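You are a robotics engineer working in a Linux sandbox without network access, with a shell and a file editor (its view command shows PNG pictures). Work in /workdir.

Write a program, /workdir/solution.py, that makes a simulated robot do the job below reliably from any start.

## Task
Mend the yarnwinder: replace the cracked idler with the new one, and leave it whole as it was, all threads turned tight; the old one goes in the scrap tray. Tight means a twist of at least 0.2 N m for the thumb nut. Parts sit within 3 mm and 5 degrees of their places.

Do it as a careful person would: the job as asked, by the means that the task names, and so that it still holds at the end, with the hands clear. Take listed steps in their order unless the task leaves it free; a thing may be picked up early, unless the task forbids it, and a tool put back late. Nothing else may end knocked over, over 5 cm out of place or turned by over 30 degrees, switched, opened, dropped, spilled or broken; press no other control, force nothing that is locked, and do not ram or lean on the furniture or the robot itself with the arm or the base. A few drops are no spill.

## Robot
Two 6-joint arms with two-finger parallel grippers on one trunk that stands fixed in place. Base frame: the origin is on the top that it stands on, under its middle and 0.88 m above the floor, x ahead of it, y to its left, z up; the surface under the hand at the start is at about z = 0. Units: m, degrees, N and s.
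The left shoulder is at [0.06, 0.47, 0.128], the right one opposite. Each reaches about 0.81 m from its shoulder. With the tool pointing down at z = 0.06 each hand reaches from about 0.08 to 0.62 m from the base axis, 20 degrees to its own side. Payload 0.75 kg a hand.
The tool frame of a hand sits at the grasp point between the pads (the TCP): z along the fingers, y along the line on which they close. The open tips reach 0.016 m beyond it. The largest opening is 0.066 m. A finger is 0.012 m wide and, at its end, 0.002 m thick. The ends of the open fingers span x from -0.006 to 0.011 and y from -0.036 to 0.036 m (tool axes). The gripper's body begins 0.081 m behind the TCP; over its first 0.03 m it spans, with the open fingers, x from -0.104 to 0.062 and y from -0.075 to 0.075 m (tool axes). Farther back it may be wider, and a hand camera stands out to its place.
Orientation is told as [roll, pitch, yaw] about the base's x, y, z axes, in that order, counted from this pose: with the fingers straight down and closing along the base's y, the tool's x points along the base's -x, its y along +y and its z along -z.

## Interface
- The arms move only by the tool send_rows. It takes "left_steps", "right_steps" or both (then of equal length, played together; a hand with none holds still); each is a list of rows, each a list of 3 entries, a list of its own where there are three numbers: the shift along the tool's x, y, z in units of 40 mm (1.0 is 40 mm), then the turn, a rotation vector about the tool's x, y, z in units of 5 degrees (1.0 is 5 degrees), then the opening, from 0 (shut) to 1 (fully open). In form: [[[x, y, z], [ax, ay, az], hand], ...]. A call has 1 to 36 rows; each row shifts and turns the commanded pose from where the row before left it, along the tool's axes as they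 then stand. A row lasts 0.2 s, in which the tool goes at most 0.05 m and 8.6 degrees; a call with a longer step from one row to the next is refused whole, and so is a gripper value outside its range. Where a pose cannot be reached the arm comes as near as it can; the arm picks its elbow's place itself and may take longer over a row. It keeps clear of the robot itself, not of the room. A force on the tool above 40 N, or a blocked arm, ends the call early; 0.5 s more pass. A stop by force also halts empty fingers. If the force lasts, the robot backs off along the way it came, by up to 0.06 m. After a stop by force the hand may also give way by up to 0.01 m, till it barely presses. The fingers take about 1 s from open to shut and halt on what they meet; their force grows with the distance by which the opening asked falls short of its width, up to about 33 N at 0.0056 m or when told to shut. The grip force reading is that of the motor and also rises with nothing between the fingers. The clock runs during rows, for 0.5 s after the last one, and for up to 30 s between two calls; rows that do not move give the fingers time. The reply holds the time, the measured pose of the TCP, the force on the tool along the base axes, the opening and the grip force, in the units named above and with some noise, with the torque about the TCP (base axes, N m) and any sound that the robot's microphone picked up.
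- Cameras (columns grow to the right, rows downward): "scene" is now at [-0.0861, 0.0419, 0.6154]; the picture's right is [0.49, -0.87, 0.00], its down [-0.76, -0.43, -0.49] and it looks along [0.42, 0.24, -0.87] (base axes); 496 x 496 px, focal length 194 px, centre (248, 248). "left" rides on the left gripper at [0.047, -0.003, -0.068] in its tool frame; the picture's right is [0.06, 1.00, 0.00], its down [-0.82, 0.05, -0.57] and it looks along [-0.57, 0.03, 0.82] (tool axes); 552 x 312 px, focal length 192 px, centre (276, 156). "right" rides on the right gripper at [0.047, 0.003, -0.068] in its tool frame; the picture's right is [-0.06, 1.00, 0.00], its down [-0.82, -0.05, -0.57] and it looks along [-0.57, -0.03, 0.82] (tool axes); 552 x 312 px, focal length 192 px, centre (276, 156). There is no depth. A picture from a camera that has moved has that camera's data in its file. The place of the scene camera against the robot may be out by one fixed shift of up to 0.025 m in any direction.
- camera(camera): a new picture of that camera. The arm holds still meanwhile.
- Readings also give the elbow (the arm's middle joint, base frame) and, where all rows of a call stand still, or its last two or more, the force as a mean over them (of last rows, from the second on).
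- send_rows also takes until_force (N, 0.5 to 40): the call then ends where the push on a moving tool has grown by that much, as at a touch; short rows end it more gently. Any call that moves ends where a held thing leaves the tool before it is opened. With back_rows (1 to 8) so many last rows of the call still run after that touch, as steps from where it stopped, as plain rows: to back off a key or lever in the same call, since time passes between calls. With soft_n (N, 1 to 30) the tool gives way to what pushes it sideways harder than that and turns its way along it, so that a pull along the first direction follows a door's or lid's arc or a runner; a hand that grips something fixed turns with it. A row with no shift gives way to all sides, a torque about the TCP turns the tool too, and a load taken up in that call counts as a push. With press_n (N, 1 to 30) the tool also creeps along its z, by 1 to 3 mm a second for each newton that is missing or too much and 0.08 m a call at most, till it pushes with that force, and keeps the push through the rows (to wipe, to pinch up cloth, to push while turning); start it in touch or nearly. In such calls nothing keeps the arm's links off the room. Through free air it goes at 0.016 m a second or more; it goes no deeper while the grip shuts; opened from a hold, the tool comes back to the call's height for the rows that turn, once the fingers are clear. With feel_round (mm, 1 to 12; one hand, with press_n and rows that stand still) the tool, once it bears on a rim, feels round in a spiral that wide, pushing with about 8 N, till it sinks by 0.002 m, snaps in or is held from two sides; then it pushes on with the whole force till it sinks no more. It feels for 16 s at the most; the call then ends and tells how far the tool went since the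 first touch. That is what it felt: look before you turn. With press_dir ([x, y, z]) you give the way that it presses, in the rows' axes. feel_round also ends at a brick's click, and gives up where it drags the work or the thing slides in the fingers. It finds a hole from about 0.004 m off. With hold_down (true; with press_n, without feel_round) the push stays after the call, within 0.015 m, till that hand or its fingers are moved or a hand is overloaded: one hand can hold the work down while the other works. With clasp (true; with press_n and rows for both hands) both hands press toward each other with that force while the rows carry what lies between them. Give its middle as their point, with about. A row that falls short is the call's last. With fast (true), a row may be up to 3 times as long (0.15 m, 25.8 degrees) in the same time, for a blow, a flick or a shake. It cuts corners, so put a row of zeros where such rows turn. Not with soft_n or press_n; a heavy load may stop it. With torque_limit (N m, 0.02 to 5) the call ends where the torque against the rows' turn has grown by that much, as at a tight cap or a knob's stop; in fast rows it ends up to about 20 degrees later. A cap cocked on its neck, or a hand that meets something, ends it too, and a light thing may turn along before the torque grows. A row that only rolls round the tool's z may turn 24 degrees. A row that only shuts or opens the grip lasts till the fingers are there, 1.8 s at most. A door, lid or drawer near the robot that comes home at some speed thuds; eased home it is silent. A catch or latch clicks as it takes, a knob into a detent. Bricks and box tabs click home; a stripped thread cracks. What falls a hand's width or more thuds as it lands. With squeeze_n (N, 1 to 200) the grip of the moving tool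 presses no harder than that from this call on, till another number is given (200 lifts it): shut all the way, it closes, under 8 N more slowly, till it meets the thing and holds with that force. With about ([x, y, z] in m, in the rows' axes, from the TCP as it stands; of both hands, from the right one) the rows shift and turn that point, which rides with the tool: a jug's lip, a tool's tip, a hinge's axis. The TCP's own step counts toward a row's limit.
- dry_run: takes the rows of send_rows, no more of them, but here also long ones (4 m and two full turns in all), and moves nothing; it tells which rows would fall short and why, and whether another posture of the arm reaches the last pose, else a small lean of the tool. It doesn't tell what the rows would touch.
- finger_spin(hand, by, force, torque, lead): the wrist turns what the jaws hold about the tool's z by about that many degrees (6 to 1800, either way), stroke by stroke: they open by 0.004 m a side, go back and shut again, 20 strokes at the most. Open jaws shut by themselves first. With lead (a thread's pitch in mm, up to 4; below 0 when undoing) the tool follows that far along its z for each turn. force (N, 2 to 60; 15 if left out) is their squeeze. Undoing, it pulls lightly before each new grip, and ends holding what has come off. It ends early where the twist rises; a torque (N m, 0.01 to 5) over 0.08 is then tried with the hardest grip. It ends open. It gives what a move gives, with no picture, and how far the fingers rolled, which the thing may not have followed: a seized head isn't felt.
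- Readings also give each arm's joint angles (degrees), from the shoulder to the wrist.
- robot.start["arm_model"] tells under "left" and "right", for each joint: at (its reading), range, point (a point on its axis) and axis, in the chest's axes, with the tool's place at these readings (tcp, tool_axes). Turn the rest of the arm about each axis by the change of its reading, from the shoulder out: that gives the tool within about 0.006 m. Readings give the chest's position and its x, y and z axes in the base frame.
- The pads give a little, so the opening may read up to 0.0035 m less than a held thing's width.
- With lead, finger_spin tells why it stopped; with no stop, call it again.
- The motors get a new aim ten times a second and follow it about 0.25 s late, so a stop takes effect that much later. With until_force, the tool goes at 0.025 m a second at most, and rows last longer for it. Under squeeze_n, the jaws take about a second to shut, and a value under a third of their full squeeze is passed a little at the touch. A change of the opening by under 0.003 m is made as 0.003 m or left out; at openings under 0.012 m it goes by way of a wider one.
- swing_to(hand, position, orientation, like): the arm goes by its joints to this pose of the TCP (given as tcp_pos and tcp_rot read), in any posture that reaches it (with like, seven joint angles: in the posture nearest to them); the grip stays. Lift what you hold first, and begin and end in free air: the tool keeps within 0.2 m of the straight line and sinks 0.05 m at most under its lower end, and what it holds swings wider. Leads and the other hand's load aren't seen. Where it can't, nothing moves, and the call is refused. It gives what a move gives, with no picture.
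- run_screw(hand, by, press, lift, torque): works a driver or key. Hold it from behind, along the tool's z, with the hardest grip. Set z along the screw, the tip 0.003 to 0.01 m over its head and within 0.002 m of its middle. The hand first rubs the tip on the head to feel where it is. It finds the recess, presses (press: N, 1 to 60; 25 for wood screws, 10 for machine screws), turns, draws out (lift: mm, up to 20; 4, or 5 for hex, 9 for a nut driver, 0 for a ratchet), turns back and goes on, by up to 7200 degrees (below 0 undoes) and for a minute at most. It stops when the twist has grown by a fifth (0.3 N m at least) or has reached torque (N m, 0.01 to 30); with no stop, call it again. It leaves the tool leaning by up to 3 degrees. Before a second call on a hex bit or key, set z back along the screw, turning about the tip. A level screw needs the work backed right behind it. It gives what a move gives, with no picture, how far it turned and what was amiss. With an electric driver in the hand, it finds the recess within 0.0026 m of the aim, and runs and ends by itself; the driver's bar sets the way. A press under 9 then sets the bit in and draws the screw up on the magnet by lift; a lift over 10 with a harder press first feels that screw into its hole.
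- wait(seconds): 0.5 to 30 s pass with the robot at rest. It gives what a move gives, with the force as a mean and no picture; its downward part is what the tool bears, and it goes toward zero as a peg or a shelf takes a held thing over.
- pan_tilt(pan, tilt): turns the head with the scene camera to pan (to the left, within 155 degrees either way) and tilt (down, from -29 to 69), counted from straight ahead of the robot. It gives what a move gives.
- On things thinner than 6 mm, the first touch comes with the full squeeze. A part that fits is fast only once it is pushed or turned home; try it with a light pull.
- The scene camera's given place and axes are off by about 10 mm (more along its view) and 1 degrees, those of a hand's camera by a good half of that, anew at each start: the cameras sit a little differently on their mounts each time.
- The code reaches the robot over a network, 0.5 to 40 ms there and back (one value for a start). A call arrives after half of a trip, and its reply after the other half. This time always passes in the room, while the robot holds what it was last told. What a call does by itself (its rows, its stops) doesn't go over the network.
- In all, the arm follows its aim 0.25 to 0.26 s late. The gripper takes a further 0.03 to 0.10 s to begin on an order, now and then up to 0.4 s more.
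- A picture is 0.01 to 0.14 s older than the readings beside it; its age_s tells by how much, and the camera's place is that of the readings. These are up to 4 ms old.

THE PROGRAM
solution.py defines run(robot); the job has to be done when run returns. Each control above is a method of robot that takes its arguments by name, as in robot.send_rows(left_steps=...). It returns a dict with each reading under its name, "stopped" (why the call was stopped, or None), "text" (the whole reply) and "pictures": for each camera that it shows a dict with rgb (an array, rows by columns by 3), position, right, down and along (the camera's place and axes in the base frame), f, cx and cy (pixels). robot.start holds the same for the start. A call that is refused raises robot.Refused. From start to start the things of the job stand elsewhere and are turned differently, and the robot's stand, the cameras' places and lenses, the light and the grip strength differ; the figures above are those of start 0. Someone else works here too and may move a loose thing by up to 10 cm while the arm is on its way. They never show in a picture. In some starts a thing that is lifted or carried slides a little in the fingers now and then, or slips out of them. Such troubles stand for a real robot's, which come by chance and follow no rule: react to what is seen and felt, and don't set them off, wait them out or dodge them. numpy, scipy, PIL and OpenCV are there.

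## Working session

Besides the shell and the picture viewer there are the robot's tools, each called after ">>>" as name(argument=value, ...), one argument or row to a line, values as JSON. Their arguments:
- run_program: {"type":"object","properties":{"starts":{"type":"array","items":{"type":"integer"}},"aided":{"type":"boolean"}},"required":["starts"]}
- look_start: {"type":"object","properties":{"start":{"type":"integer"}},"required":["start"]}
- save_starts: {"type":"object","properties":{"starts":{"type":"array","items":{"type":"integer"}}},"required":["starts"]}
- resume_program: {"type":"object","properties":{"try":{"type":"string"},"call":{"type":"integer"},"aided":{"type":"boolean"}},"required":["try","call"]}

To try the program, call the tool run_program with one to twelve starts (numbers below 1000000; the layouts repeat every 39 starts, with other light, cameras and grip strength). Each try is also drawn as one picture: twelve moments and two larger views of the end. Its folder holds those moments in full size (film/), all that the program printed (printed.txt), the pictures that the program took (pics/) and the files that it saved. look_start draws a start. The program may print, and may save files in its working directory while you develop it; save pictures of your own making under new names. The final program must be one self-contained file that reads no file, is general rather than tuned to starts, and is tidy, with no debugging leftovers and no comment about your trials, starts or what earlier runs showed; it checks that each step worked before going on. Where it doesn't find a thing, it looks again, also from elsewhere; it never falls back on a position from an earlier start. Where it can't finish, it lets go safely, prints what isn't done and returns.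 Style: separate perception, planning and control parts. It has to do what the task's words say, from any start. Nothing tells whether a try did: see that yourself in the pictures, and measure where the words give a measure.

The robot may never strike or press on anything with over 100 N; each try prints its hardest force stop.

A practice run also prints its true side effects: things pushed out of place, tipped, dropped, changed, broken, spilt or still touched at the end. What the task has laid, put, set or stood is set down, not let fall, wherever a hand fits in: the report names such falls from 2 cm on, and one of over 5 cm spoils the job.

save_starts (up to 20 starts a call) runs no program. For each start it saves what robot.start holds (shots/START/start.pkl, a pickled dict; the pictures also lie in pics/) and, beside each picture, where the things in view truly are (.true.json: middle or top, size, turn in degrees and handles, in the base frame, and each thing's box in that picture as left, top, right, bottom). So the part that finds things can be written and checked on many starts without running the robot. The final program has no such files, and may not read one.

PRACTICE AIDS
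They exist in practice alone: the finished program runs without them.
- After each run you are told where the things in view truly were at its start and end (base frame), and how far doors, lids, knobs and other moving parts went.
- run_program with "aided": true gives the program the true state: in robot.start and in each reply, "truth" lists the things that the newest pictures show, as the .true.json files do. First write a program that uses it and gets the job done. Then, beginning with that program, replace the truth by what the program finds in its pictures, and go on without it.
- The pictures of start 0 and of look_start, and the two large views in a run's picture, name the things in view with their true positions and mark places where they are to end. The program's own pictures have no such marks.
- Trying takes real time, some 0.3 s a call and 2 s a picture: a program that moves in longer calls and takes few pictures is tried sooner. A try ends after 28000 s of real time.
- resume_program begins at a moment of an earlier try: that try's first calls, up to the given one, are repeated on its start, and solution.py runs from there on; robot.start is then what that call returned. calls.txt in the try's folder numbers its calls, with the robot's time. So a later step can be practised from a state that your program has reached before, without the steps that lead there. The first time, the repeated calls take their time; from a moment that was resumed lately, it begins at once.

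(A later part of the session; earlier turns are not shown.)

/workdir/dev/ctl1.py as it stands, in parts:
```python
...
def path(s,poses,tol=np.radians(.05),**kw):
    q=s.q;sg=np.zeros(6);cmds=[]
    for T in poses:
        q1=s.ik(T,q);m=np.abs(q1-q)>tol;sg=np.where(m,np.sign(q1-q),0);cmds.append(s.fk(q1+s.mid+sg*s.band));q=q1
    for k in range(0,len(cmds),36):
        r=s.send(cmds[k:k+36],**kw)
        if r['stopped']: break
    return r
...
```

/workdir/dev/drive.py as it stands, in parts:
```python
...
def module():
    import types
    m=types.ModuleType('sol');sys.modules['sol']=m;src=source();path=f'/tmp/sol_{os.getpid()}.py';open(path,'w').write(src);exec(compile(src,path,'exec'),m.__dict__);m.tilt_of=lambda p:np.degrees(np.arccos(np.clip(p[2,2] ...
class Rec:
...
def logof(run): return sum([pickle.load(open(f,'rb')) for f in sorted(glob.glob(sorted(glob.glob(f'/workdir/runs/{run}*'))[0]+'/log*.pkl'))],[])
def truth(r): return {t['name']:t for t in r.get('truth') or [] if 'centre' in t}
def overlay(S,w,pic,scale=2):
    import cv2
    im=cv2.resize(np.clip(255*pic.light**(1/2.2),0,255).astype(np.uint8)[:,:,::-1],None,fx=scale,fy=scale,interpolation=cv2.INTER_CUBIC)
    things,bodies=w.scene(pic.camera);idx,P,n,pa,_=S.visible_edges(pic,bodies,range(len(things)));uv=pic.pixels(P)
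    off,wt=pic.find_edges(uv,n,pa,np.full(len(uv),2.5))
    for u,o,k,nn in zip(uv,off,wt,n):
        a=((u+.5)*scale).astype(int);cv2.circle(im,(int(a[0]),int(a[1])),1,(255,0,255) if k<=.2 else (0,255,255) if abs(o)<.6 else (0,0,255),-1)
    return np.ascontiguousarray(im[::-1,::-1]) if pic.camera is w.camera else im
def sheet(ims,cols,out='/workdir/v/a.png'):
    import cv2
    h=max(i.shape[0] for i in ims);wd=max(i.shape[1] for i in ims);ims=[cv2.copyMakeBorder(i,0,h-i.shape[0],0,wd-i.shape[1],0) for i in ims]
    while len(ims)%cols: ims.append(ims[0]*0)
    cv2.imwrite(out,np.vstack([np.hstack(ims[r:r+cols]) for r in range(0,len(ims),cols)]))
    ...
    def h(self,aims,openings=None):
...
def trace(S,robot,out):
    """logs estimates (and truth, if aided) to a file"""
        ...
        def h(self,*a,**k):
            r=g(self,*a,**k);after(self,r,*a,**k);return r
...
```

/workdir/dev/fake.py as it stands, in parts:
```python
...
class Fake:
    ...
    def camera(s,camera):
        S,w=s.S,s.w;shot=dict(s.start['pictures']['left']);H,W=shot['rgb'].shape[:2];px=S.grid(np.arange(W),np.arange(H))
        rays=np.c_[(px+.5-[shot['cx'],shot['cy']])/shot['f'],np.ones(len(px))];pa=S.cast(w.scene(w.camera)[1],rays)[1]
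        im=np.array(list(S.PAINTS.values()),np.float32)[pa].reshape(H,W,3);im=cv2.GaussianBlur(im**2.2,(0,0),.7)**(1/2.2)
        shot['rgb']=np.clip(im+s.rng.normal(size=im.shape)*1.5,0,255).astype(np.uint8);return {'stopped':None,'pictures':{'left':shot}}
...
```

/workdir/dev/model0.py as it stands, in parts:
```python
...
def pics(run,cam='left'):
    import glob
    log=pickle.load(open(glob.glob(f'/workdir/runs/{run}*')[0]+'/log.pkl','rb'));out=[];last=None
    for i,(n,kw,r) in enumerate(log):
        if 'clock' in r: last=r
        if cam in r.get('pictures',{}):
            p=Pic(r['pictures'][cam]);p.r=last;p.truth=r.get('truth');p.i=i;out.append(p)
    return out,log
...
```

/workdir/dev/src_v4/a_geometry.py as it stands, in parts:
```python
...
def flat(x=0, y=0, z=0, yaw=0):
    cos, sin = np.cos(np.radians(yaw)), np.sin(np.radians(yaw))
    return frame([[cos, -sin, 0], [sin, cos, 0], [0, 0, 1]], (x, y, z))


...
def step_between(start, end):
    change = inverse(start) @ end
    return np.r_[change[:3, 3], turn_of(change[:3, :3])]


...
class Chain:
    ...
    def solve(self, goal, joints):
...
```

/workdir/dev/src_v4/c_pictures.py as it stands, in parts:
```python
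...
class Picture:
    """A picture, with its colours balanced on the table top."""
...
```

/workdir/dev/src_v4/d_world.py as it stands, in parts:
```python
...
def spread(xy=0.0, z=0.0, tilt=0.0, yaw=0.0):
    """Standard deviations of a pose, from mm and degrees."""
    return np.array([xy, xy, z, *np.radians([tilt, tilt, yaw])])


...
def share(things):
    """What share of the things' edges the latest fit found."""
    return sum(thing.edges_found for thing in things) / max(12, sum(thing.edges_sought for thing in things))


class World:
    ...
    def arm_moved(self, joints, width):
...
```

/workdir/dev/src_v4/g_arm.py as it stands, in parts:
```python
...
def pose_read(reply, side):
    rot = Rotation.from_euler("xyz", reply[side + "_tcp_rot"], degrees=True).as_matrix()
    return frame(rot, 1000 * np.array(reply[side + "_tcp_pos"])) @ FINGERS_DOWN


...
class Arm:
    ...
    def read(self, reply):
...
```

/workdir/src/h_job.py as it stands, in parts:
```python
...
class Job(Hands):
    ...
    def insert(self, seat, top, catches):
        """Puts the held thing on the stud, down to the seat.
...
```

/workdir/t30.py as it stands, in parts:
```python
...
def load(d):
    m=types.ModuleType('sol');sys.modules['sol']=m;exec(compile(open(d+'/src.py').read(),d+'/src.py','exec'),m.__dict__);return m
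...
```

```bash
cd /workdir; sed -n 1,22p runs/049_start422/trace.txt | cut -c1-200; cat t12.py; cat > t31.py <<'E'
import sys,re,glob,types;sys.path.insert(0,'dev')
from drive import *
S=module()
for run in sys.argv[1:]:
  for d in sorted(glob.glob(f'runs/{run}*')):
    out=[]
    for name in ('make_new_idler_handy','park_works','scrap_old_idler'):
        ck=glob.glob(d+f'/ck_{name}_*.pkl')
        if not ck: continue
        w=pickle.load(open(ck[0],'rb'))['world'];st=S.step_between(w.camera_mount,w.camera.local);out.append(str((st*[1,1,1,57,57,57]).round(1)))
    tr=open(d+'/trace.txt').read();h=np.array([(int(a),int(b)) for a,b in re.findall(r'han(\d+)/(\d+)',tr)]);sh=h[:,0]/np.maximum(h[:,1],1)
    print(d[5:],*out,'han share first',sh[0].round(2),'min/med',np.percentile(sh,[0,10,50]).round(2))
E
python3 t31.py 049 048 045
```

```text
[0] STEP survey clock 0.0 real 0 yarbas[290,114,59]y-55t0 newidl[212,336,8]y-90t0 whecov[281,127,51]y-55t0 thunut[285,122,62]y-55t0 wincra[240,186,87]y-55t1 wincon[311,84,99]y-55t0 craidl[285,122,35]y
[1]   route to [249.7 194.  271.  -54.    0. ] z 271 rows 1
[3]   route to [249.7 194.  271.  -54.    0. ] z 271 rows 1
[5]   look base OK bas87/110 cov72/72 cra31/34 con34/40 nut13/14 old0/0 han136/153 ag [0.75] d [ 20.7 -16.1  -9.2  -5.5] tcp [-81.1   7.1 278.8   5.5   0.6] nut 55.00 crank 0.1
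[7]   look base OK bas79/101 cov95/97 cra30/35 con15/35 nut24/27 old3/3 han122/139 ag [0.74] d [ 0.7  3.3  1.2 -0.1] tcp [-41.3  -3.5 209.   39.9   1.3] nut 54.99 crank 0.3
[9]   look base OK bas105/117 cov112/115 cra21/37 con32/38 nut27/27 old5/5 han111/147 ag [0.75] d [ 0.9 -4.1  0.7 -0.2] tcp [-41.7   2.6 215.3 -39.7   0.8] nut 54.99 crank 0.3
[11]   look base OK bas101/162 cov82/85 cra36/37 con30/41 nut21/27 old0/0 han137/153 ag [0.75] d [ 0.6  0.5 -1.1 -0.1] tcp [-112.3   -1.   191.2   -0.4    0.4] nut 54.97 crank 0.2
[11]   route to [334.1 364.5 180.  -48.5   0. ] z 203 226 226 180 rows 3 12 4
[15]   look tray OK tra34/56 han128/149 ag [0.64] d [-11.6 -17.4  -0.1   2.2] tcp [  25.6   44.6  177.7 -116.5    0.7]
[15]   route to [175.8 363.7 271.  -12.9   0. ] z 189 259 271 271 rows 8 16
[18]   look new idler NO new15/77 han100/144 ag [] d [0. 0. 0. 0.] tcp [-30.    8.8 272.4 -13.    1. ]
[18]   look new idler OK new76/76 han100/144 ag [0.69] d [ 0.4 -0.4  0.  -0. ] tcp [-46.8  21.5 272.4 -13.    0.9]
[18] STEP make_new_idler_handy clock None real 116 yarbas[290,114,59]y-55t0 newidl[212,336,8]y-90t0 whecov[281,127,51]y-55t0 thunut[285,122,62]y-55t0 wincra[240,186,87]y-55t1 wincon[311,84,99]y-55t0 s
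[18] STEP remove_nut clock None real 117 yarbas[290,114,59]y-55t0 newidl[212,336,8]y-90t0 whecov[281,127,51]y-55t0 thunut[285,122,62]y-55t0 wincra[240,186,87]y-55t1 wincon[311,84,99]y-55t0 scrtra[355,
[18]   route to [301.6 128.1 176.  -54.4   0. ] z 272 272 272 272 208 rows 19 9
[21]   look base OK bas74/107 cov74/74 cra9/9 con41/52 nut32/33 old0/0 han127/153 ag [0.79] d [ 0.4  2.  -0.2  0. ] tcp [  0.2  -1.5 172.1  -0.1   0.2] nut 54.97 crank 0.3
[22]   route to [303.7 128.2 101.  -54.3   0. ] z 158 rows 6
[24]   look base OK bas60/97 cov79/86 cra12/12 con26/46 nut58/60 old0/0 han4/148 ag [0.7] d [ 1.8 -0.  -0.9 -0.2] tcp [ -0.3  -1.1 100.3   0.1   0.3] nut 54.97 crank 0.3
[26]   settle [-0.2 -0.8  0.2  0.1 -0.1 -0.1] droop [-0.  -1.  -0.5 -0.   0.   0. ]
[28]   look base OK bas74/99 cov78/85 cra13/13 con16/40 nut64/76 old0/0 han3/149 ag [0.69] d [ 0.5 -0.  -0.2  0.1] tcp [-0.6 -0.4 80.1  0.1  0.1] nut 54.99 crank 0.3
[33]   settle [ 0.5 -0.2 -4.  -0.1 -0.2 -0.3] droop [-0.  -0.  -0.3 -0.  -0.2 -0.1]
[35]   roll -20 twist -0.07 lag 0.43 w 26.2
import sys; sys.path.insert(0,'dev')
from drive import *
# t12 RUN from to name : readings and truth
L=logof(sys.argv[1])
for k in range(int(sys.argv[2]),int(sys.argv[3])+1):
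    n,a,r=L[k];t=truth(r)
    print(k,n,len(a.get('left_steps',[])),(1000*np.array(r['left_tcp_pos'])).round(1) if 'left_tcp_pos' in r else '',r.get('left_width'),r.get('left_grasp_force'),r.get('left_ft_force'),*[(x[:9],(1000*np.array(t[x]['centre'])).round(1).tolist(),t[x]['yaw']) for x in sys.argv[4:] if x in t])
049_start390 [4.2 4.6 9.9 0.1 0.3 0.1] [4.3 4.6 9.9 0.1 0.3 0.1] [4.3 4.6 9.9 0.1 0.3 0.1] han share first 0.88 min/med [0.8  0.89 0.94]
049_start391 [ 1.  -7.1 -5.8  0.5  0.1 -0.2] [ 1.1 -7.1 -5.7  0.5  0.1 -0.2] [ 1.1 -7.1 -5.7  0.5  0.1 -0.2] han share first 0.88 min/med [0.69 0.89 0.93]
049_start392 [-1.9  1.8  2.6  0.1 -0.1  0.6] [-1.9  1.8  2.6  0.1 -0.1  0.6] [-1.9  1.8  2.5  0.2 -0.1  0.6] han share first 0.87 min/med [0.8  0.89 0.95]
049_start393 [-1.2 -0.4 -1.1  0.1  0.3  0.2] [-1.2 -0.4 -1.   0.1  0.3  0.2] [-1.2 -0.4 -1.1  0.1  0.3  0.2] han share first 0.87 min/med [0.85 0.93 0.98]
049_start416 [ 2.6  5.6 -3.6 -0.3  0.1 -0.7] [ 2.7  5.6 -3.5 -0.3  0.1 -0.8] [ 2.7  5.6 -3.6 -0.3  0.1 -0.8] han share first 0.88 min/med [0.76 0.92 0.96]
049_start417 [ 2.8 -7.9 -3.  -0.1 -0.   0. ] [ 2.9 -7.9 -3.  -0.  -0.1  0.1] [ 2.9 -7.9 -3.  -0.  -0.1  0.1] han share first 0.85 min/med [0.76 0.88 0.96]
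049_start418 [ 2.7 -0.5  7.2  0.1  0.2 -0.5] [ 2.8 -0.5  7.3  0.1  0.1 -0.5] [ 2.7 -0.5  7.3  0.1  0.1 -0.5] han share first 0.81 min/med [0.81 0.85 0.97]
049_start419 [-5.1  4.   4.8  0.3 -0.8  0. ] [-5.   4.   4.9  0.3 -0.8  0. ] [-5.1  4.   4.8  0.3 -0.8  0. ] han share first 0.87 min/med [0.79 0.89 0.96]
049_start420 [-3.8  2.3 -5.6  0.1  0.4  0.2] [-3.9  2.2 -5.5  0.1  0.4  0.2] [-3.9  2.2 -5.5  0.1  0.4  0.2] han share first 0.8 min/med [0.7  0.89 0.96]
049_start422 [ 1.3 -7.8  7.7  0.3 -1.5  1.4] han share first 0.89 min/med [0.01 0.03 0.07]
049_start424 [-3.4 -1.1 -2.9  0.2  0.2  0. ] [-3.3 -1.1 -2.9  0.2  0.2  0. ] [-3.3 -1.1 -2.9  0.2  0.2  0. ] han share first 0.91 min/med [0.81 0.87 0.95]
049_start425 [ 2.8 -4.9  6.5  0.5  0.1 -0. ] [ 2.9 -4.9  6.6  0.5  0.1 -0. ] [ 2.9 -4.9  6.6  0.5  0.1  0. ] han share first 0.91 min/med [0.8  0.88 0.96]
048_start111 [-0.8 -1.5 -1.1 -0.3  0.3  0.4] [-0.7 -1.5 -1.1 -0.3  0.3  0.4] [-0.7 -1.5 -1.1 -0.3  0.3  0.4] han share first 0.9 min/med [0.85 0.91 0.94]
048_start207 [-5.1  3.1 -3.5 -0.3  0.7  0.2] [-5.1  3.1 -3.4 -0.3  0.7  0.2] [-5.2  3.1 -3.4 -0.3  0.7  0.2] han share first 0.85 min/med [0.85 0.9  0.96]
048_start374 [ 4.1  2.1 -6.1 -0.  -0.1  0.3] [ 4.2  2.2 -6.1  0.  -0.1  0.3] [ 4.2  2.2 -6.1  0.  -0.1  0.3] han share first 0.88 min/med [0.79 0.88 0.97]
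045_start102 [-0.7 -0.9 18.3 -0.3 -0.1  0.4] [-0.6 -1.  18.3 -0.3 -0.1  0.4] [-0.7 -1.  18.3 -0.3 -0.1  0.4] han share first 0.91 min/med [0.75 0.89 0.97]
045_start160 [ 6.4  1.9 11.7 -0.2  0.3 -0.5] [ 6.5  1.8 11.7 -0.2  0.3 -0.5] [ 6.5  1.8 11.7 -0.2  0.3 -0.5] han share first 0.71 min/med [0.67 0.83 0.95]
045_start175 [ 0.6 -1.6 22.8  0.9  0.1  0.1] [ 0.7 -1.6 22.9  0.9  0.1  0.1] [ 0.7 -1.6 22.9  0.9  0.1  0.1] han share first 0.82 min/med [0.81 0.9  0.95]
045_start200 [-6.8  0.5 -7.7 -0.6  0.2  0.2] [-6.8  0.5 -7.6 -0.6  0.2  0.2] [-6.8  0.5 -7.6 -0.6  0.2  0.2] han share first 0.82 min/med [0.82 0.95 0.98]
045_start201 [ 5.7  1.5 -9.6  0.8 -0.  -0.6] [ 5.7  1.5 -9.6  0.8 -0.  -0.6] [ 5.7  1.5 -9.7  0.8 -0.  -0.6] han share first 0.93 min/med [0.8  0.94 0.97]
045_start202 [-3.1  7.1  5.4  0.6  0.6 -0.4] [-3.1  7.1  5.4  0.6  0.6 -0.4] [-3.1  7.2  5.4  0.7  0.6 -0.4] han share first 0.84 min/med [0.84 0.91 0.97]
045_start203 [ 4.   5.1 -2.3 -0.4  0.2 -0.2] [ 4.   5.  -2.2 -0.4  0.2 -0.2] [ 3.9  5.  -2.2 -0.4  0.2 -0.2] han share first 0.93 min/med [0.88 0.93 0.97]
045_start204 [-0.9 -2.  -0.7  0.4 -0.2  0.2] [-0.9 -2.  -0.6  0.4 -0.2  0.2] [-1.  -2.  -0.6  0.4 -0.2  0.2] han share first 0.78 min/med [0.78 0.88 0.95]
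045_start205 [ 1.2  7.3 -2.8  0.1  0.8  0.2] [ 1.2  7.3 -2.7  0.1  0.8  0.2] [ 1.1  7.3 -2.8  0.1  0.8  0.2] han share first 0.92 min/med [0.71 0.82 0.97]
045_start206 [-3.1 -2.2 -2.9 -0.   0.5 -0.1] [-3.  -2.1 -2.8  0.   0.5 -0.1] [-3.1 -2.1 -2.8  0.   0.5 -0.1] han share first 0.89 min/med [0.81 0.89 0.96]
045_start207 [-5.1  3.1 -3.5 -0.3  0.7  0.2] [-5.1  3.  -3.4 -0.3  0.7  0.2] [-5.2  3.1 -3.4 -0.3  0.7  0.2] han share first 0.84 min/med [0.83 0.9  0.96]
045_start208 [-6.8 -3.6  7.9 -0.1  0.1  0.4] [-6.8 -3.6  7.9 -0.1  0.1  0.4] [-6.8 -3.6  7.9 -0.1  0.1  0.4] han share first 0.94 min/med [0.77 0.9  0.97]
```

```bash
cd /workdir; cat > t32.py <<'E'
import sys,re,glob,types;sys.path.insert(0,'dev')
from drive import *
S=module();L=logof('049_start422');w=pickle.load(open(glob.glob('runs/049_start422/ck_remove_nut*')[0],'rb'))['world']
ims=[]
for k in (3,21,24):
    r=L[k][2];w.arm_moved(w.chain.solve(S.pose_read(r,'left'),w.joints),1000*r['left_width']);print(k,L[k][0],r['left_width'],{a:b for a,b in r['pictures']['left'].items() if a in('f','cx','cy')})
    p=S.Picture(r['pictures']['left'],w.camera);ims.append(overlay(S,w,p,2))
sheet([ims[0],ims[2]],1)
E
python3 t32.py
```

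```text
Traceback (most recent call last):
  File "/workdir/t32.py", line 6, in <module>
    r=L[k][2];w.arm_moved(w.chain.solve(S.pose_read(r,'left'),w.joints),1000*r['left_width']);print(k,L[k][0],r['left_width'],{a:b for a,b in r['pictures']['left'].items() if a in('f','cx','cy')})
                                        ~~~~~~~~~~~^^^^^^^^^^
  File "/tmp/sol_8364.py", line 1063, in pose_read
    rot = Rotation.from_euler("xyz", reply[side + "_tcp_rot"], degrees=True).as_matrix()
                                     ~~~~~^^^^^^^^^^^^^^^^^^^
KeyError: 'left_tcp_rot'
```

View /workdir/v/a.png

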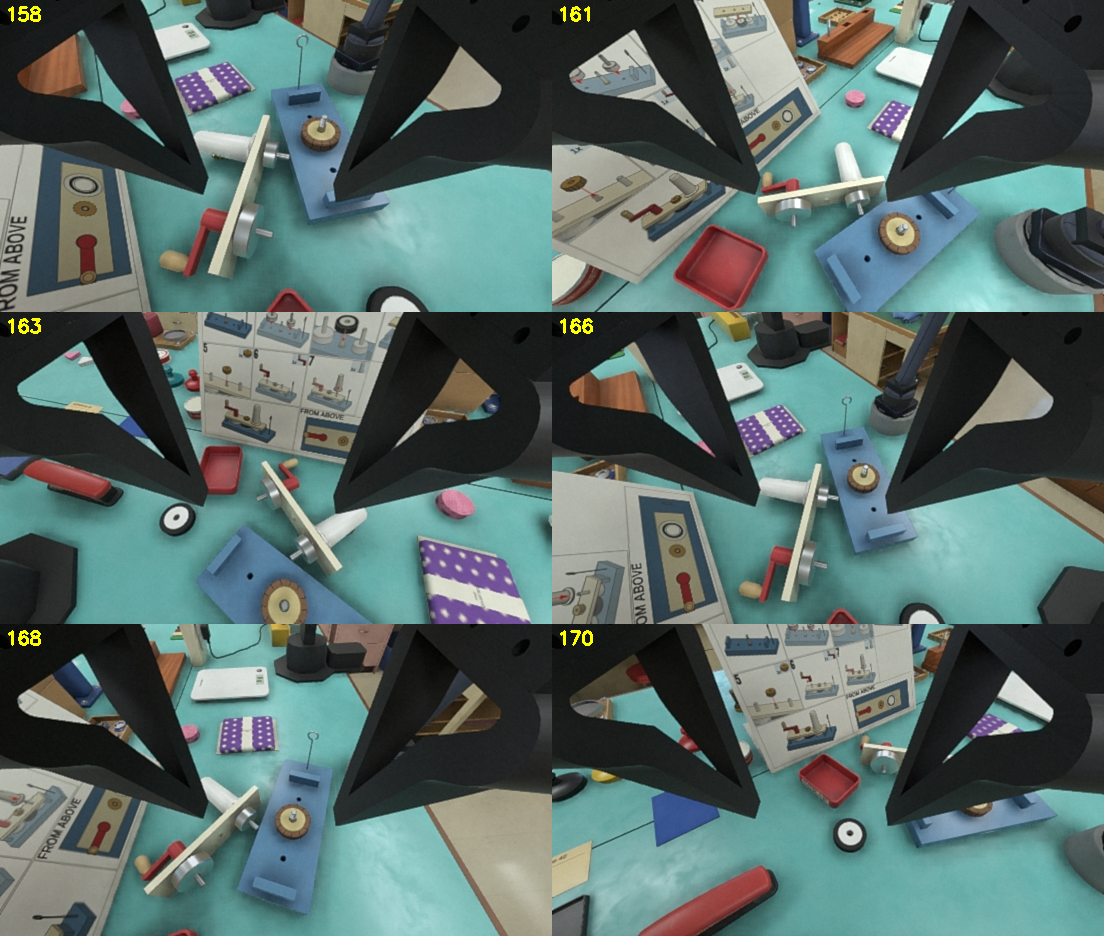

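```bash
cd /workdir; sed -i "s/r=L\[k\]\[2\];w.arm_moved(w.chain.solve(S.pose_read(r,'left'),w.joints),1000\*r\['left_width'\]);print(k,L\[k\]\[0\],r\['left_width'\]/r=L[k][2];q=L[k-1][2];w.arm_moved(w.chain.solve(S.pose_read(q,'left'),w.joints),1000*q['left_width']);print(k,L[k][0],q['left_width']/" t32.py; python3 t32.py
```

```text
3 camera 0.066 {'f': 192.2, 'cx': 276.0, 'cy': 156.0}
21 camera 0.066 {'f': 192.2, 'cx': 276.0, 'cy': 156.0}
24 camera 0.0361 {'f': 192.2, 'cx': 276.0, 'cy': 156.0}
```

View /workdir/v/a.png

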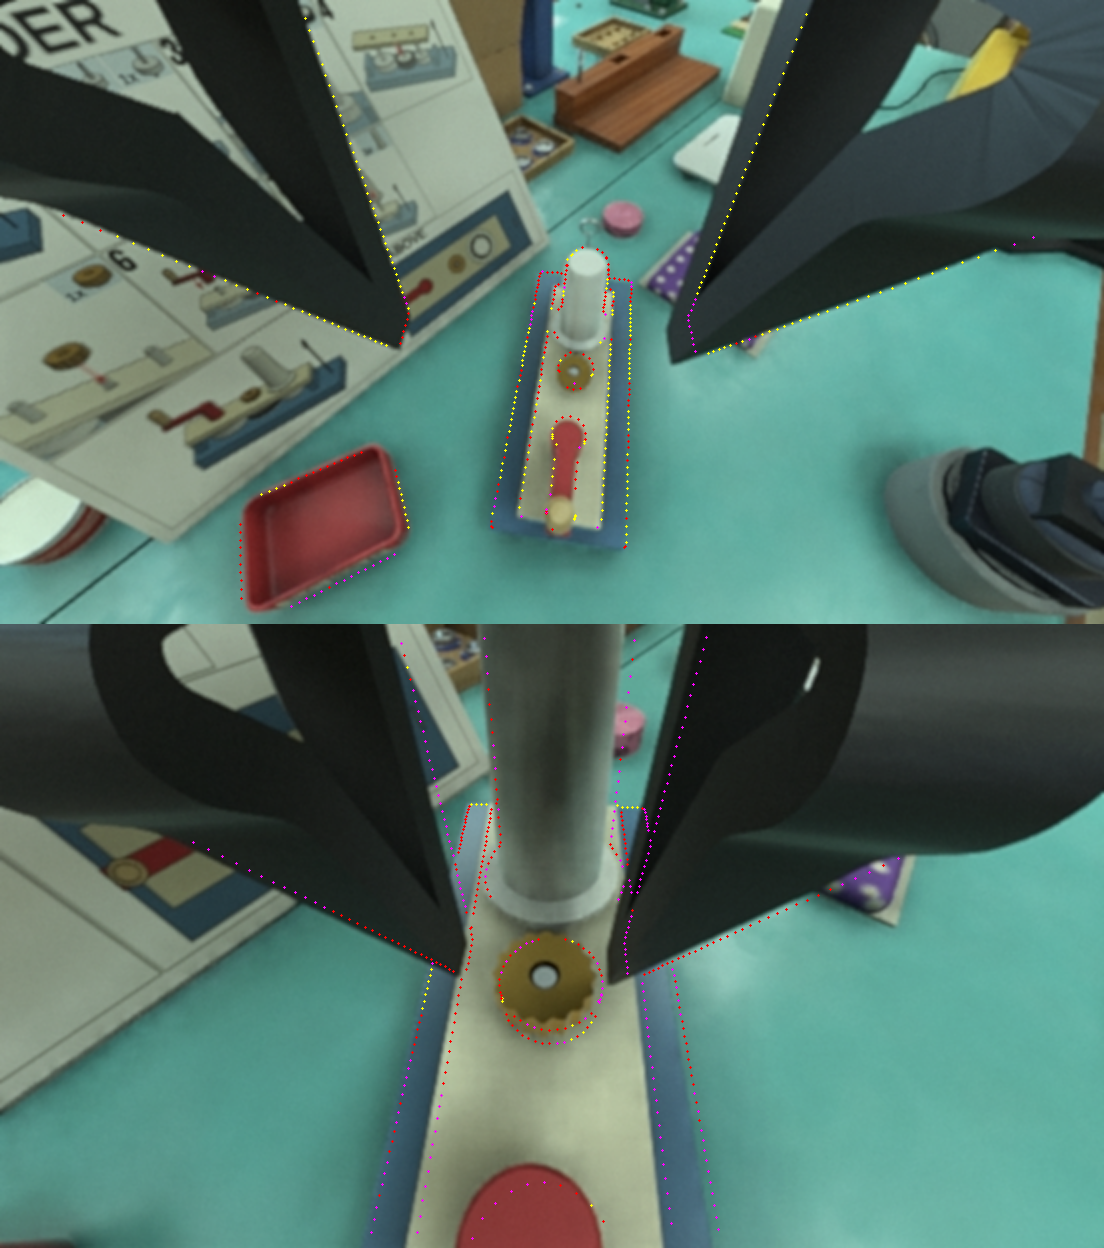

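```bash
cd /workdir; cat > t33.py <<'E'
import sys,re,glob,types,itertools;sys.path.insert(0,'dev')
from drive import *
S=module()
for run in sys.argv[1:]:
  for d in sorted(glob.glob(f'runs/{run}*')):
    if not glob.glob(d+'/log.pkl'): continue
    L=pickle.load(open(d+'/log.pkl','rb'));ck=sorted(glob.glob(d+'/ck_remove_nut_*.pkl'));w=pickle.load(open(ck[0],'rb'))['world'];ref=w.camera.local
    sights={};wd=66
    for n,a,r in L:
        if 'left_width' in r: wd=1000*r['left_width']
        if n=='camera': sights.setdefault('open' if wd>60 else 'narrow' if 34<wd<38 else 'x',(S.Picture(r['pictures']['left'],w.camera),wd))
    line=d[5:]
    for order in (('open','narrow'),('narrow','open')):
        res=[]
        for offset in sorted(itertools.product((0, -7, 7), (0, -7, 7), (0, -12, 12)), key=np.linalg.norm):
            w.put(w.camera,w.hand,w.camera_mount@S.flat(*offset),S.spread(4.5,7,.5,.5));sh=[]
            for key,reaches in zip(order,((25,16,12,8,5,3,2,2),(3,2,2))):
                p,wd=sights[key];w.arm_moved(w.joints,wd);w.fit(p,[w.hand],reaches);sh.append(S.share([w.hand]))
            res.append((min(sh),np.linalg.norm(S.step_between(ref,w.camera.local)[:3]),*sh))
        res=np.array(res);ok=res[:,0]>.68;good=res[:,1]<1.5
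        line+=f" | {order[0]}: first {np.argmax(ok) if ok.any() else None} err {res[np.argmax(ok),1]:.1f} n_ok {ok.sum()} best {res[:,0].max():.2f} err {res[res[:,0].argmax(),1]:.1f} worst-far {res[np.abs(res[:,1]-res[res[:,0].argmax(),1])>1.5,0].max(initial=0):.2f}"
    print(line,flush=True)
E
(OMP_NUM_THREADS=1 python3 t33.py 049 048 > /tmp/a.txt 2>&1 & OMP_NUM_THREADS=1 python3 t33.py 045 044 > /tmp/b.txt 2>&1; wait); cat /tmp/a.txt /tmp/b.txt
```

```text
049_start390 | open: first 0 err 0.1 n_ok 13 best 0.76 err 0.1 worst-far 0.37 | narrow: first 0 err 0.1 n_ok 15 best 0.76 err 0.1 worst-far 0.25
049_start391 | open: first 0 err 0.1 n_ok 13 best 0.87 err 0.1 worst-far 0.34 | narrow: first 0 err 0.1 n_ok 24 best 0.87 err 0.1 worst-far 0.20
049_start392 | open: first 0 err 0.1 n_ok 23 best 0.78 err 0.1 worst-far 0.34 | narrow: first 0 err 0.1 n_ok 25 best 0.78 err 0.1 worst-far 0.32
049_start393 | open: first 0 err 0.1 n_ok 22 best 0.72 err 0.1 worst-far 0.41 | narrow: first 0 err 0.1 n_ok 27 best 0.72 err 0.1 worst-far 0.00
049_start416 | open: first 0 err 0.1 n_ok 15 best 0.85 err 0.2 worst-far 0.16 | narrow: first 0 err 0.2 n_ok 25 best 0.85 err 0.1 worst-far 0.47
049_start417 | open: first 0 err 0.1 n_ok 13 best 0.90 err 0.1 worst-far 0.48 | narrow: first 0 err 0.1 n_ok 23 best 0.89 err 0.1 worst-far 0.04
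049_start418 | open: first 2 err 0.1 n_ok 10 best 0.83 err 0.1 worst-far 0.58 | narrow: first 0 err 0.1 n_ok 27 best 0.82 err 0.1 worst-far 0.00
049_start419 | open: first 2 err 0.1 n_ok 11 best 0.81 err 0.1 worst-far 0.46 | narrow: first 0 err 0.1 n_ok 20 best 0.81 err 0.1 worst-far 0.42
049_start420 | open: first 0 err 0.1 n_ok 21 best 0.81 err 0.1 worst-far 0.26 | narrow: first 0 err 0.1 n_ok 26 best 0.80 err 0.1 worst-far 0.37
049_start422 | open: first 1 err 10.8 n_ok 11 best 0.90 err 10.8 worst-far 0.27 | narrow: first 0 err 10.8 n_ok 25 best 0.90 err 10.8 worst-far 0.04
049_start424 | open: first 0 err 0.1 n_ok 23 best 0.90 err 0.1 worst-far 0.04 | narrow: first 0 err 0.2 n_ok 25 best 0.89 err 0.2 worst-far 0.01
049_start425 | open: first 0 err 0.1 n_ok 22 best 0.89 err 0.1 worst-far 0.34 | narrow: first 0 err 0.1 n_ok 26 best 0.89 err 0.1 worst-far 0.01
048_start111 | open: first 0 err 0.1 n_ok 24 best 0.89 err 0.1 worst-far 0.04 | narrow: first 0 err 0.1 n_ok 27 best 0.89 err 0.1 worst-far 0.00
048_start207 | open: first 0 err 0.1 n_ok 18 best 0.85 err 0.1 worst-far 0.21 | narrow: first 0 err 0.1 n_ok 24 best 0.84 err 0.2 worst-far 0.41
048_start374 | open: first 0 err 0.1 n_ok 21 best 0.88 err 0.1 worst-far 0.02 | narrow: first 0 err 0.1 n_ok 24 best 0.88 err 0.1 worst-far 0.47
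045_start102 | open: first 2 err 0.1 n_ok 5 best 0.85 err 0.1 worst-far 0.15 | narrow: first 0 err 0.1 n_ok 21 best 0.86 err 0.1 worst-far 0.30
045_start160 | open: first None err 6.2 n_ok 0 best 0.63 err 0.1 worst-far 0.33 | narrow: first None err 0.1 n_ok 0 best 0.62 err 0.1 worst-far 0.35
045_start175 | open: first 0 err 0.1 n_ok 8 best 0.78 err 0.1 worst-far 0.23 | narrow: first 0 err 0.1 n_ok 20 best 0.77 err 0.1 worst-far 0.06
045_start200 | open: first 0 err 0.2 n_ok 17 best 0.82 err 0.2 worst-far 0.36 | narrow: first 0 err 0.2 n_ok 23 best 0.81 err 0.2 worst-far 0.04
045_start201 | open: first 0 err 0.2 n_ok 17 best 0.85 err 0.2 worst-far 0.12 | narrow: first 0 err 0.2 n_ok 24 best 0.85 err 0.2 worst-far 0.31
045_start202 | open: first 0 err 0.1 n_ok 15 best 0.84 err 0.1 worst-far 0.41 | narrow: first 0 err 0.1 n_ok 19 best 0.84 err 0.1 worst-far 0.26
045_start203 | open: first 0 err 0.1 n_ok 17 best 0.73 err 0.1 worst-far 0.46 | narrow: first 0 err 0.1 n_ok 18 best 0.74 err 0.1 worst-far 0.47
045_start204 | open: first 0 err 0.1 n_ok 20 best 0.79 err 0.1 worst-far 0.26 | narrow: first 0 err 0.1 n_ok 27 best 0.79 err 0.1 worst-far 0.00
045_start205 | open: first 0 err 0.2 n_ok 16 best 0.78 err 0.2 worst-far 0.24 | narrow: first 0 err 0.3 n_ok 20 best 0.78 err 0.3 worst-far 0.23
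045_start206 | open: first 0 err 0.1 n_ok 20 best 0.88 err 0.1 worst-far 0.05 | narrow: first 0 err 0.1 n_ok 26 best 0.88 err 0.1 worst-far 0.04
045_start207 | open: first 0 err 0.1 n_ok 18 best 0.83 err 0.1 worst-far 0.20 | narrow: first 0 err 0.1 n_ok 24 best 0.83 err 0.1 worst-far 0.45
045_start208 | open: first 0 err 0.1 n_ok 16 best 0.92 err 0.1 worst-far 0.64 | narrow: first 0 err 0.1 n_ok 24 best 0.92 err 0.1 worst-far 0.12
044_start111 | open: first 0 err 0.2 n_ok 23 best 0.90 err 0.2 worst-far 0.04 | narrow: first 0 err 0.1 n_ok 27 best 0.90 err 0.1 worst-far 0.00
044_start175 | open: first 0 err 0.1 n_ok 7 best 0.76 err 0.1 worst-far 0.26 | narrow: first 0 err 0.0 n_ok 22 best 0.76 err 0.0 worst-far 0.02
044_start176 | open: first 3 err 0.1 n_ok 8 best 0.87 err 0.1 worst-far 0.26 | narrow: first 0 err 0.1 n_ok 18 best 0.87 err 0.1 worst-far 0.44
044_start64 | open: first 0 err 0.1 n_ok 14 best 0.75 err 0.1 worst-far 0.45 | narrow: first 0 err 0.1 n_ok 22 best 0.73 err 0.1 worst-far 0.42
044_start70 | open: first 2 err 0.1 n_ok 8 best 0.85 err 0.1 worst-far 0.34 | narrow: first 2 err 0.1 n_ok 13 best 0.85 err 0.1 worst-far 0.42
044_start72 | open: first 0 err 0.2 n_ok 21 best 0.91 err 0.2 worst-far 0.31 | narrow: first 0 err 0.2 n_ok 26 best 0.91 err 0.2 worst-far 0.01
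```

```bash
cd /workdir; cat > t34.py <<'E'
import sys,re,glob;sys.path.insert(0,'dev')
from drive import *
# when did bystanders move
JOB=('yarnwinder base','new idler','wheel cover','thumb nut','winder crank','winding cone','cracked idler','scrap tray','drive wheel','spindle wheel')
for run in sys.argv[1:]:
  for d in sorted(glob.glob(f'runs/{run}*')):
    if not glob.glob(d+'/log.pkl'): continue
    L=logof(d[5:]);last={};steps=[(int(a),b) for a,b in re.findall(r'\[(\d+)\] STEP (\w+)',open(d+'/trace.txt').read())]
    for k,(n,a,r) in enumerate(L):
        if n not in('camera','start'): continue
        names=[t['name'] for t in r.get('truth') or [] if 'centre' in t]
        for name,t in truth(r).items():
            if name in JOB or names.count(name)>1 or 'button' in name: continue
            c=np.array(t['centre'])*1000
            if name in last and 1.5<np.linalg.norm(c-last[name][1])<25: print(d[5:],name,last[name][0],'->',k,(c-last[name][1]).round(),[s for s in steps if s[0]<k][-1])
            last[name]=(k,c)
E
python3 t34.py 049 048 047 045 044
```

```text
049_start418 yarnwinder leaflet 156 -> 164 [ 8. -1.  0.] (137, 'park_works')
048_start111 yarnwinder leaflet 173 -> 182 [4. 0. 0.] (153, 'park_works')
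044_start111 yarnwinder leaflet 187 -> 196 [4. 0. 0.] (167, 'park_works')
044_start72 yarnwinder leaflet 205 -> 214 [3. 0. 0.] (177, 'park_works')
```

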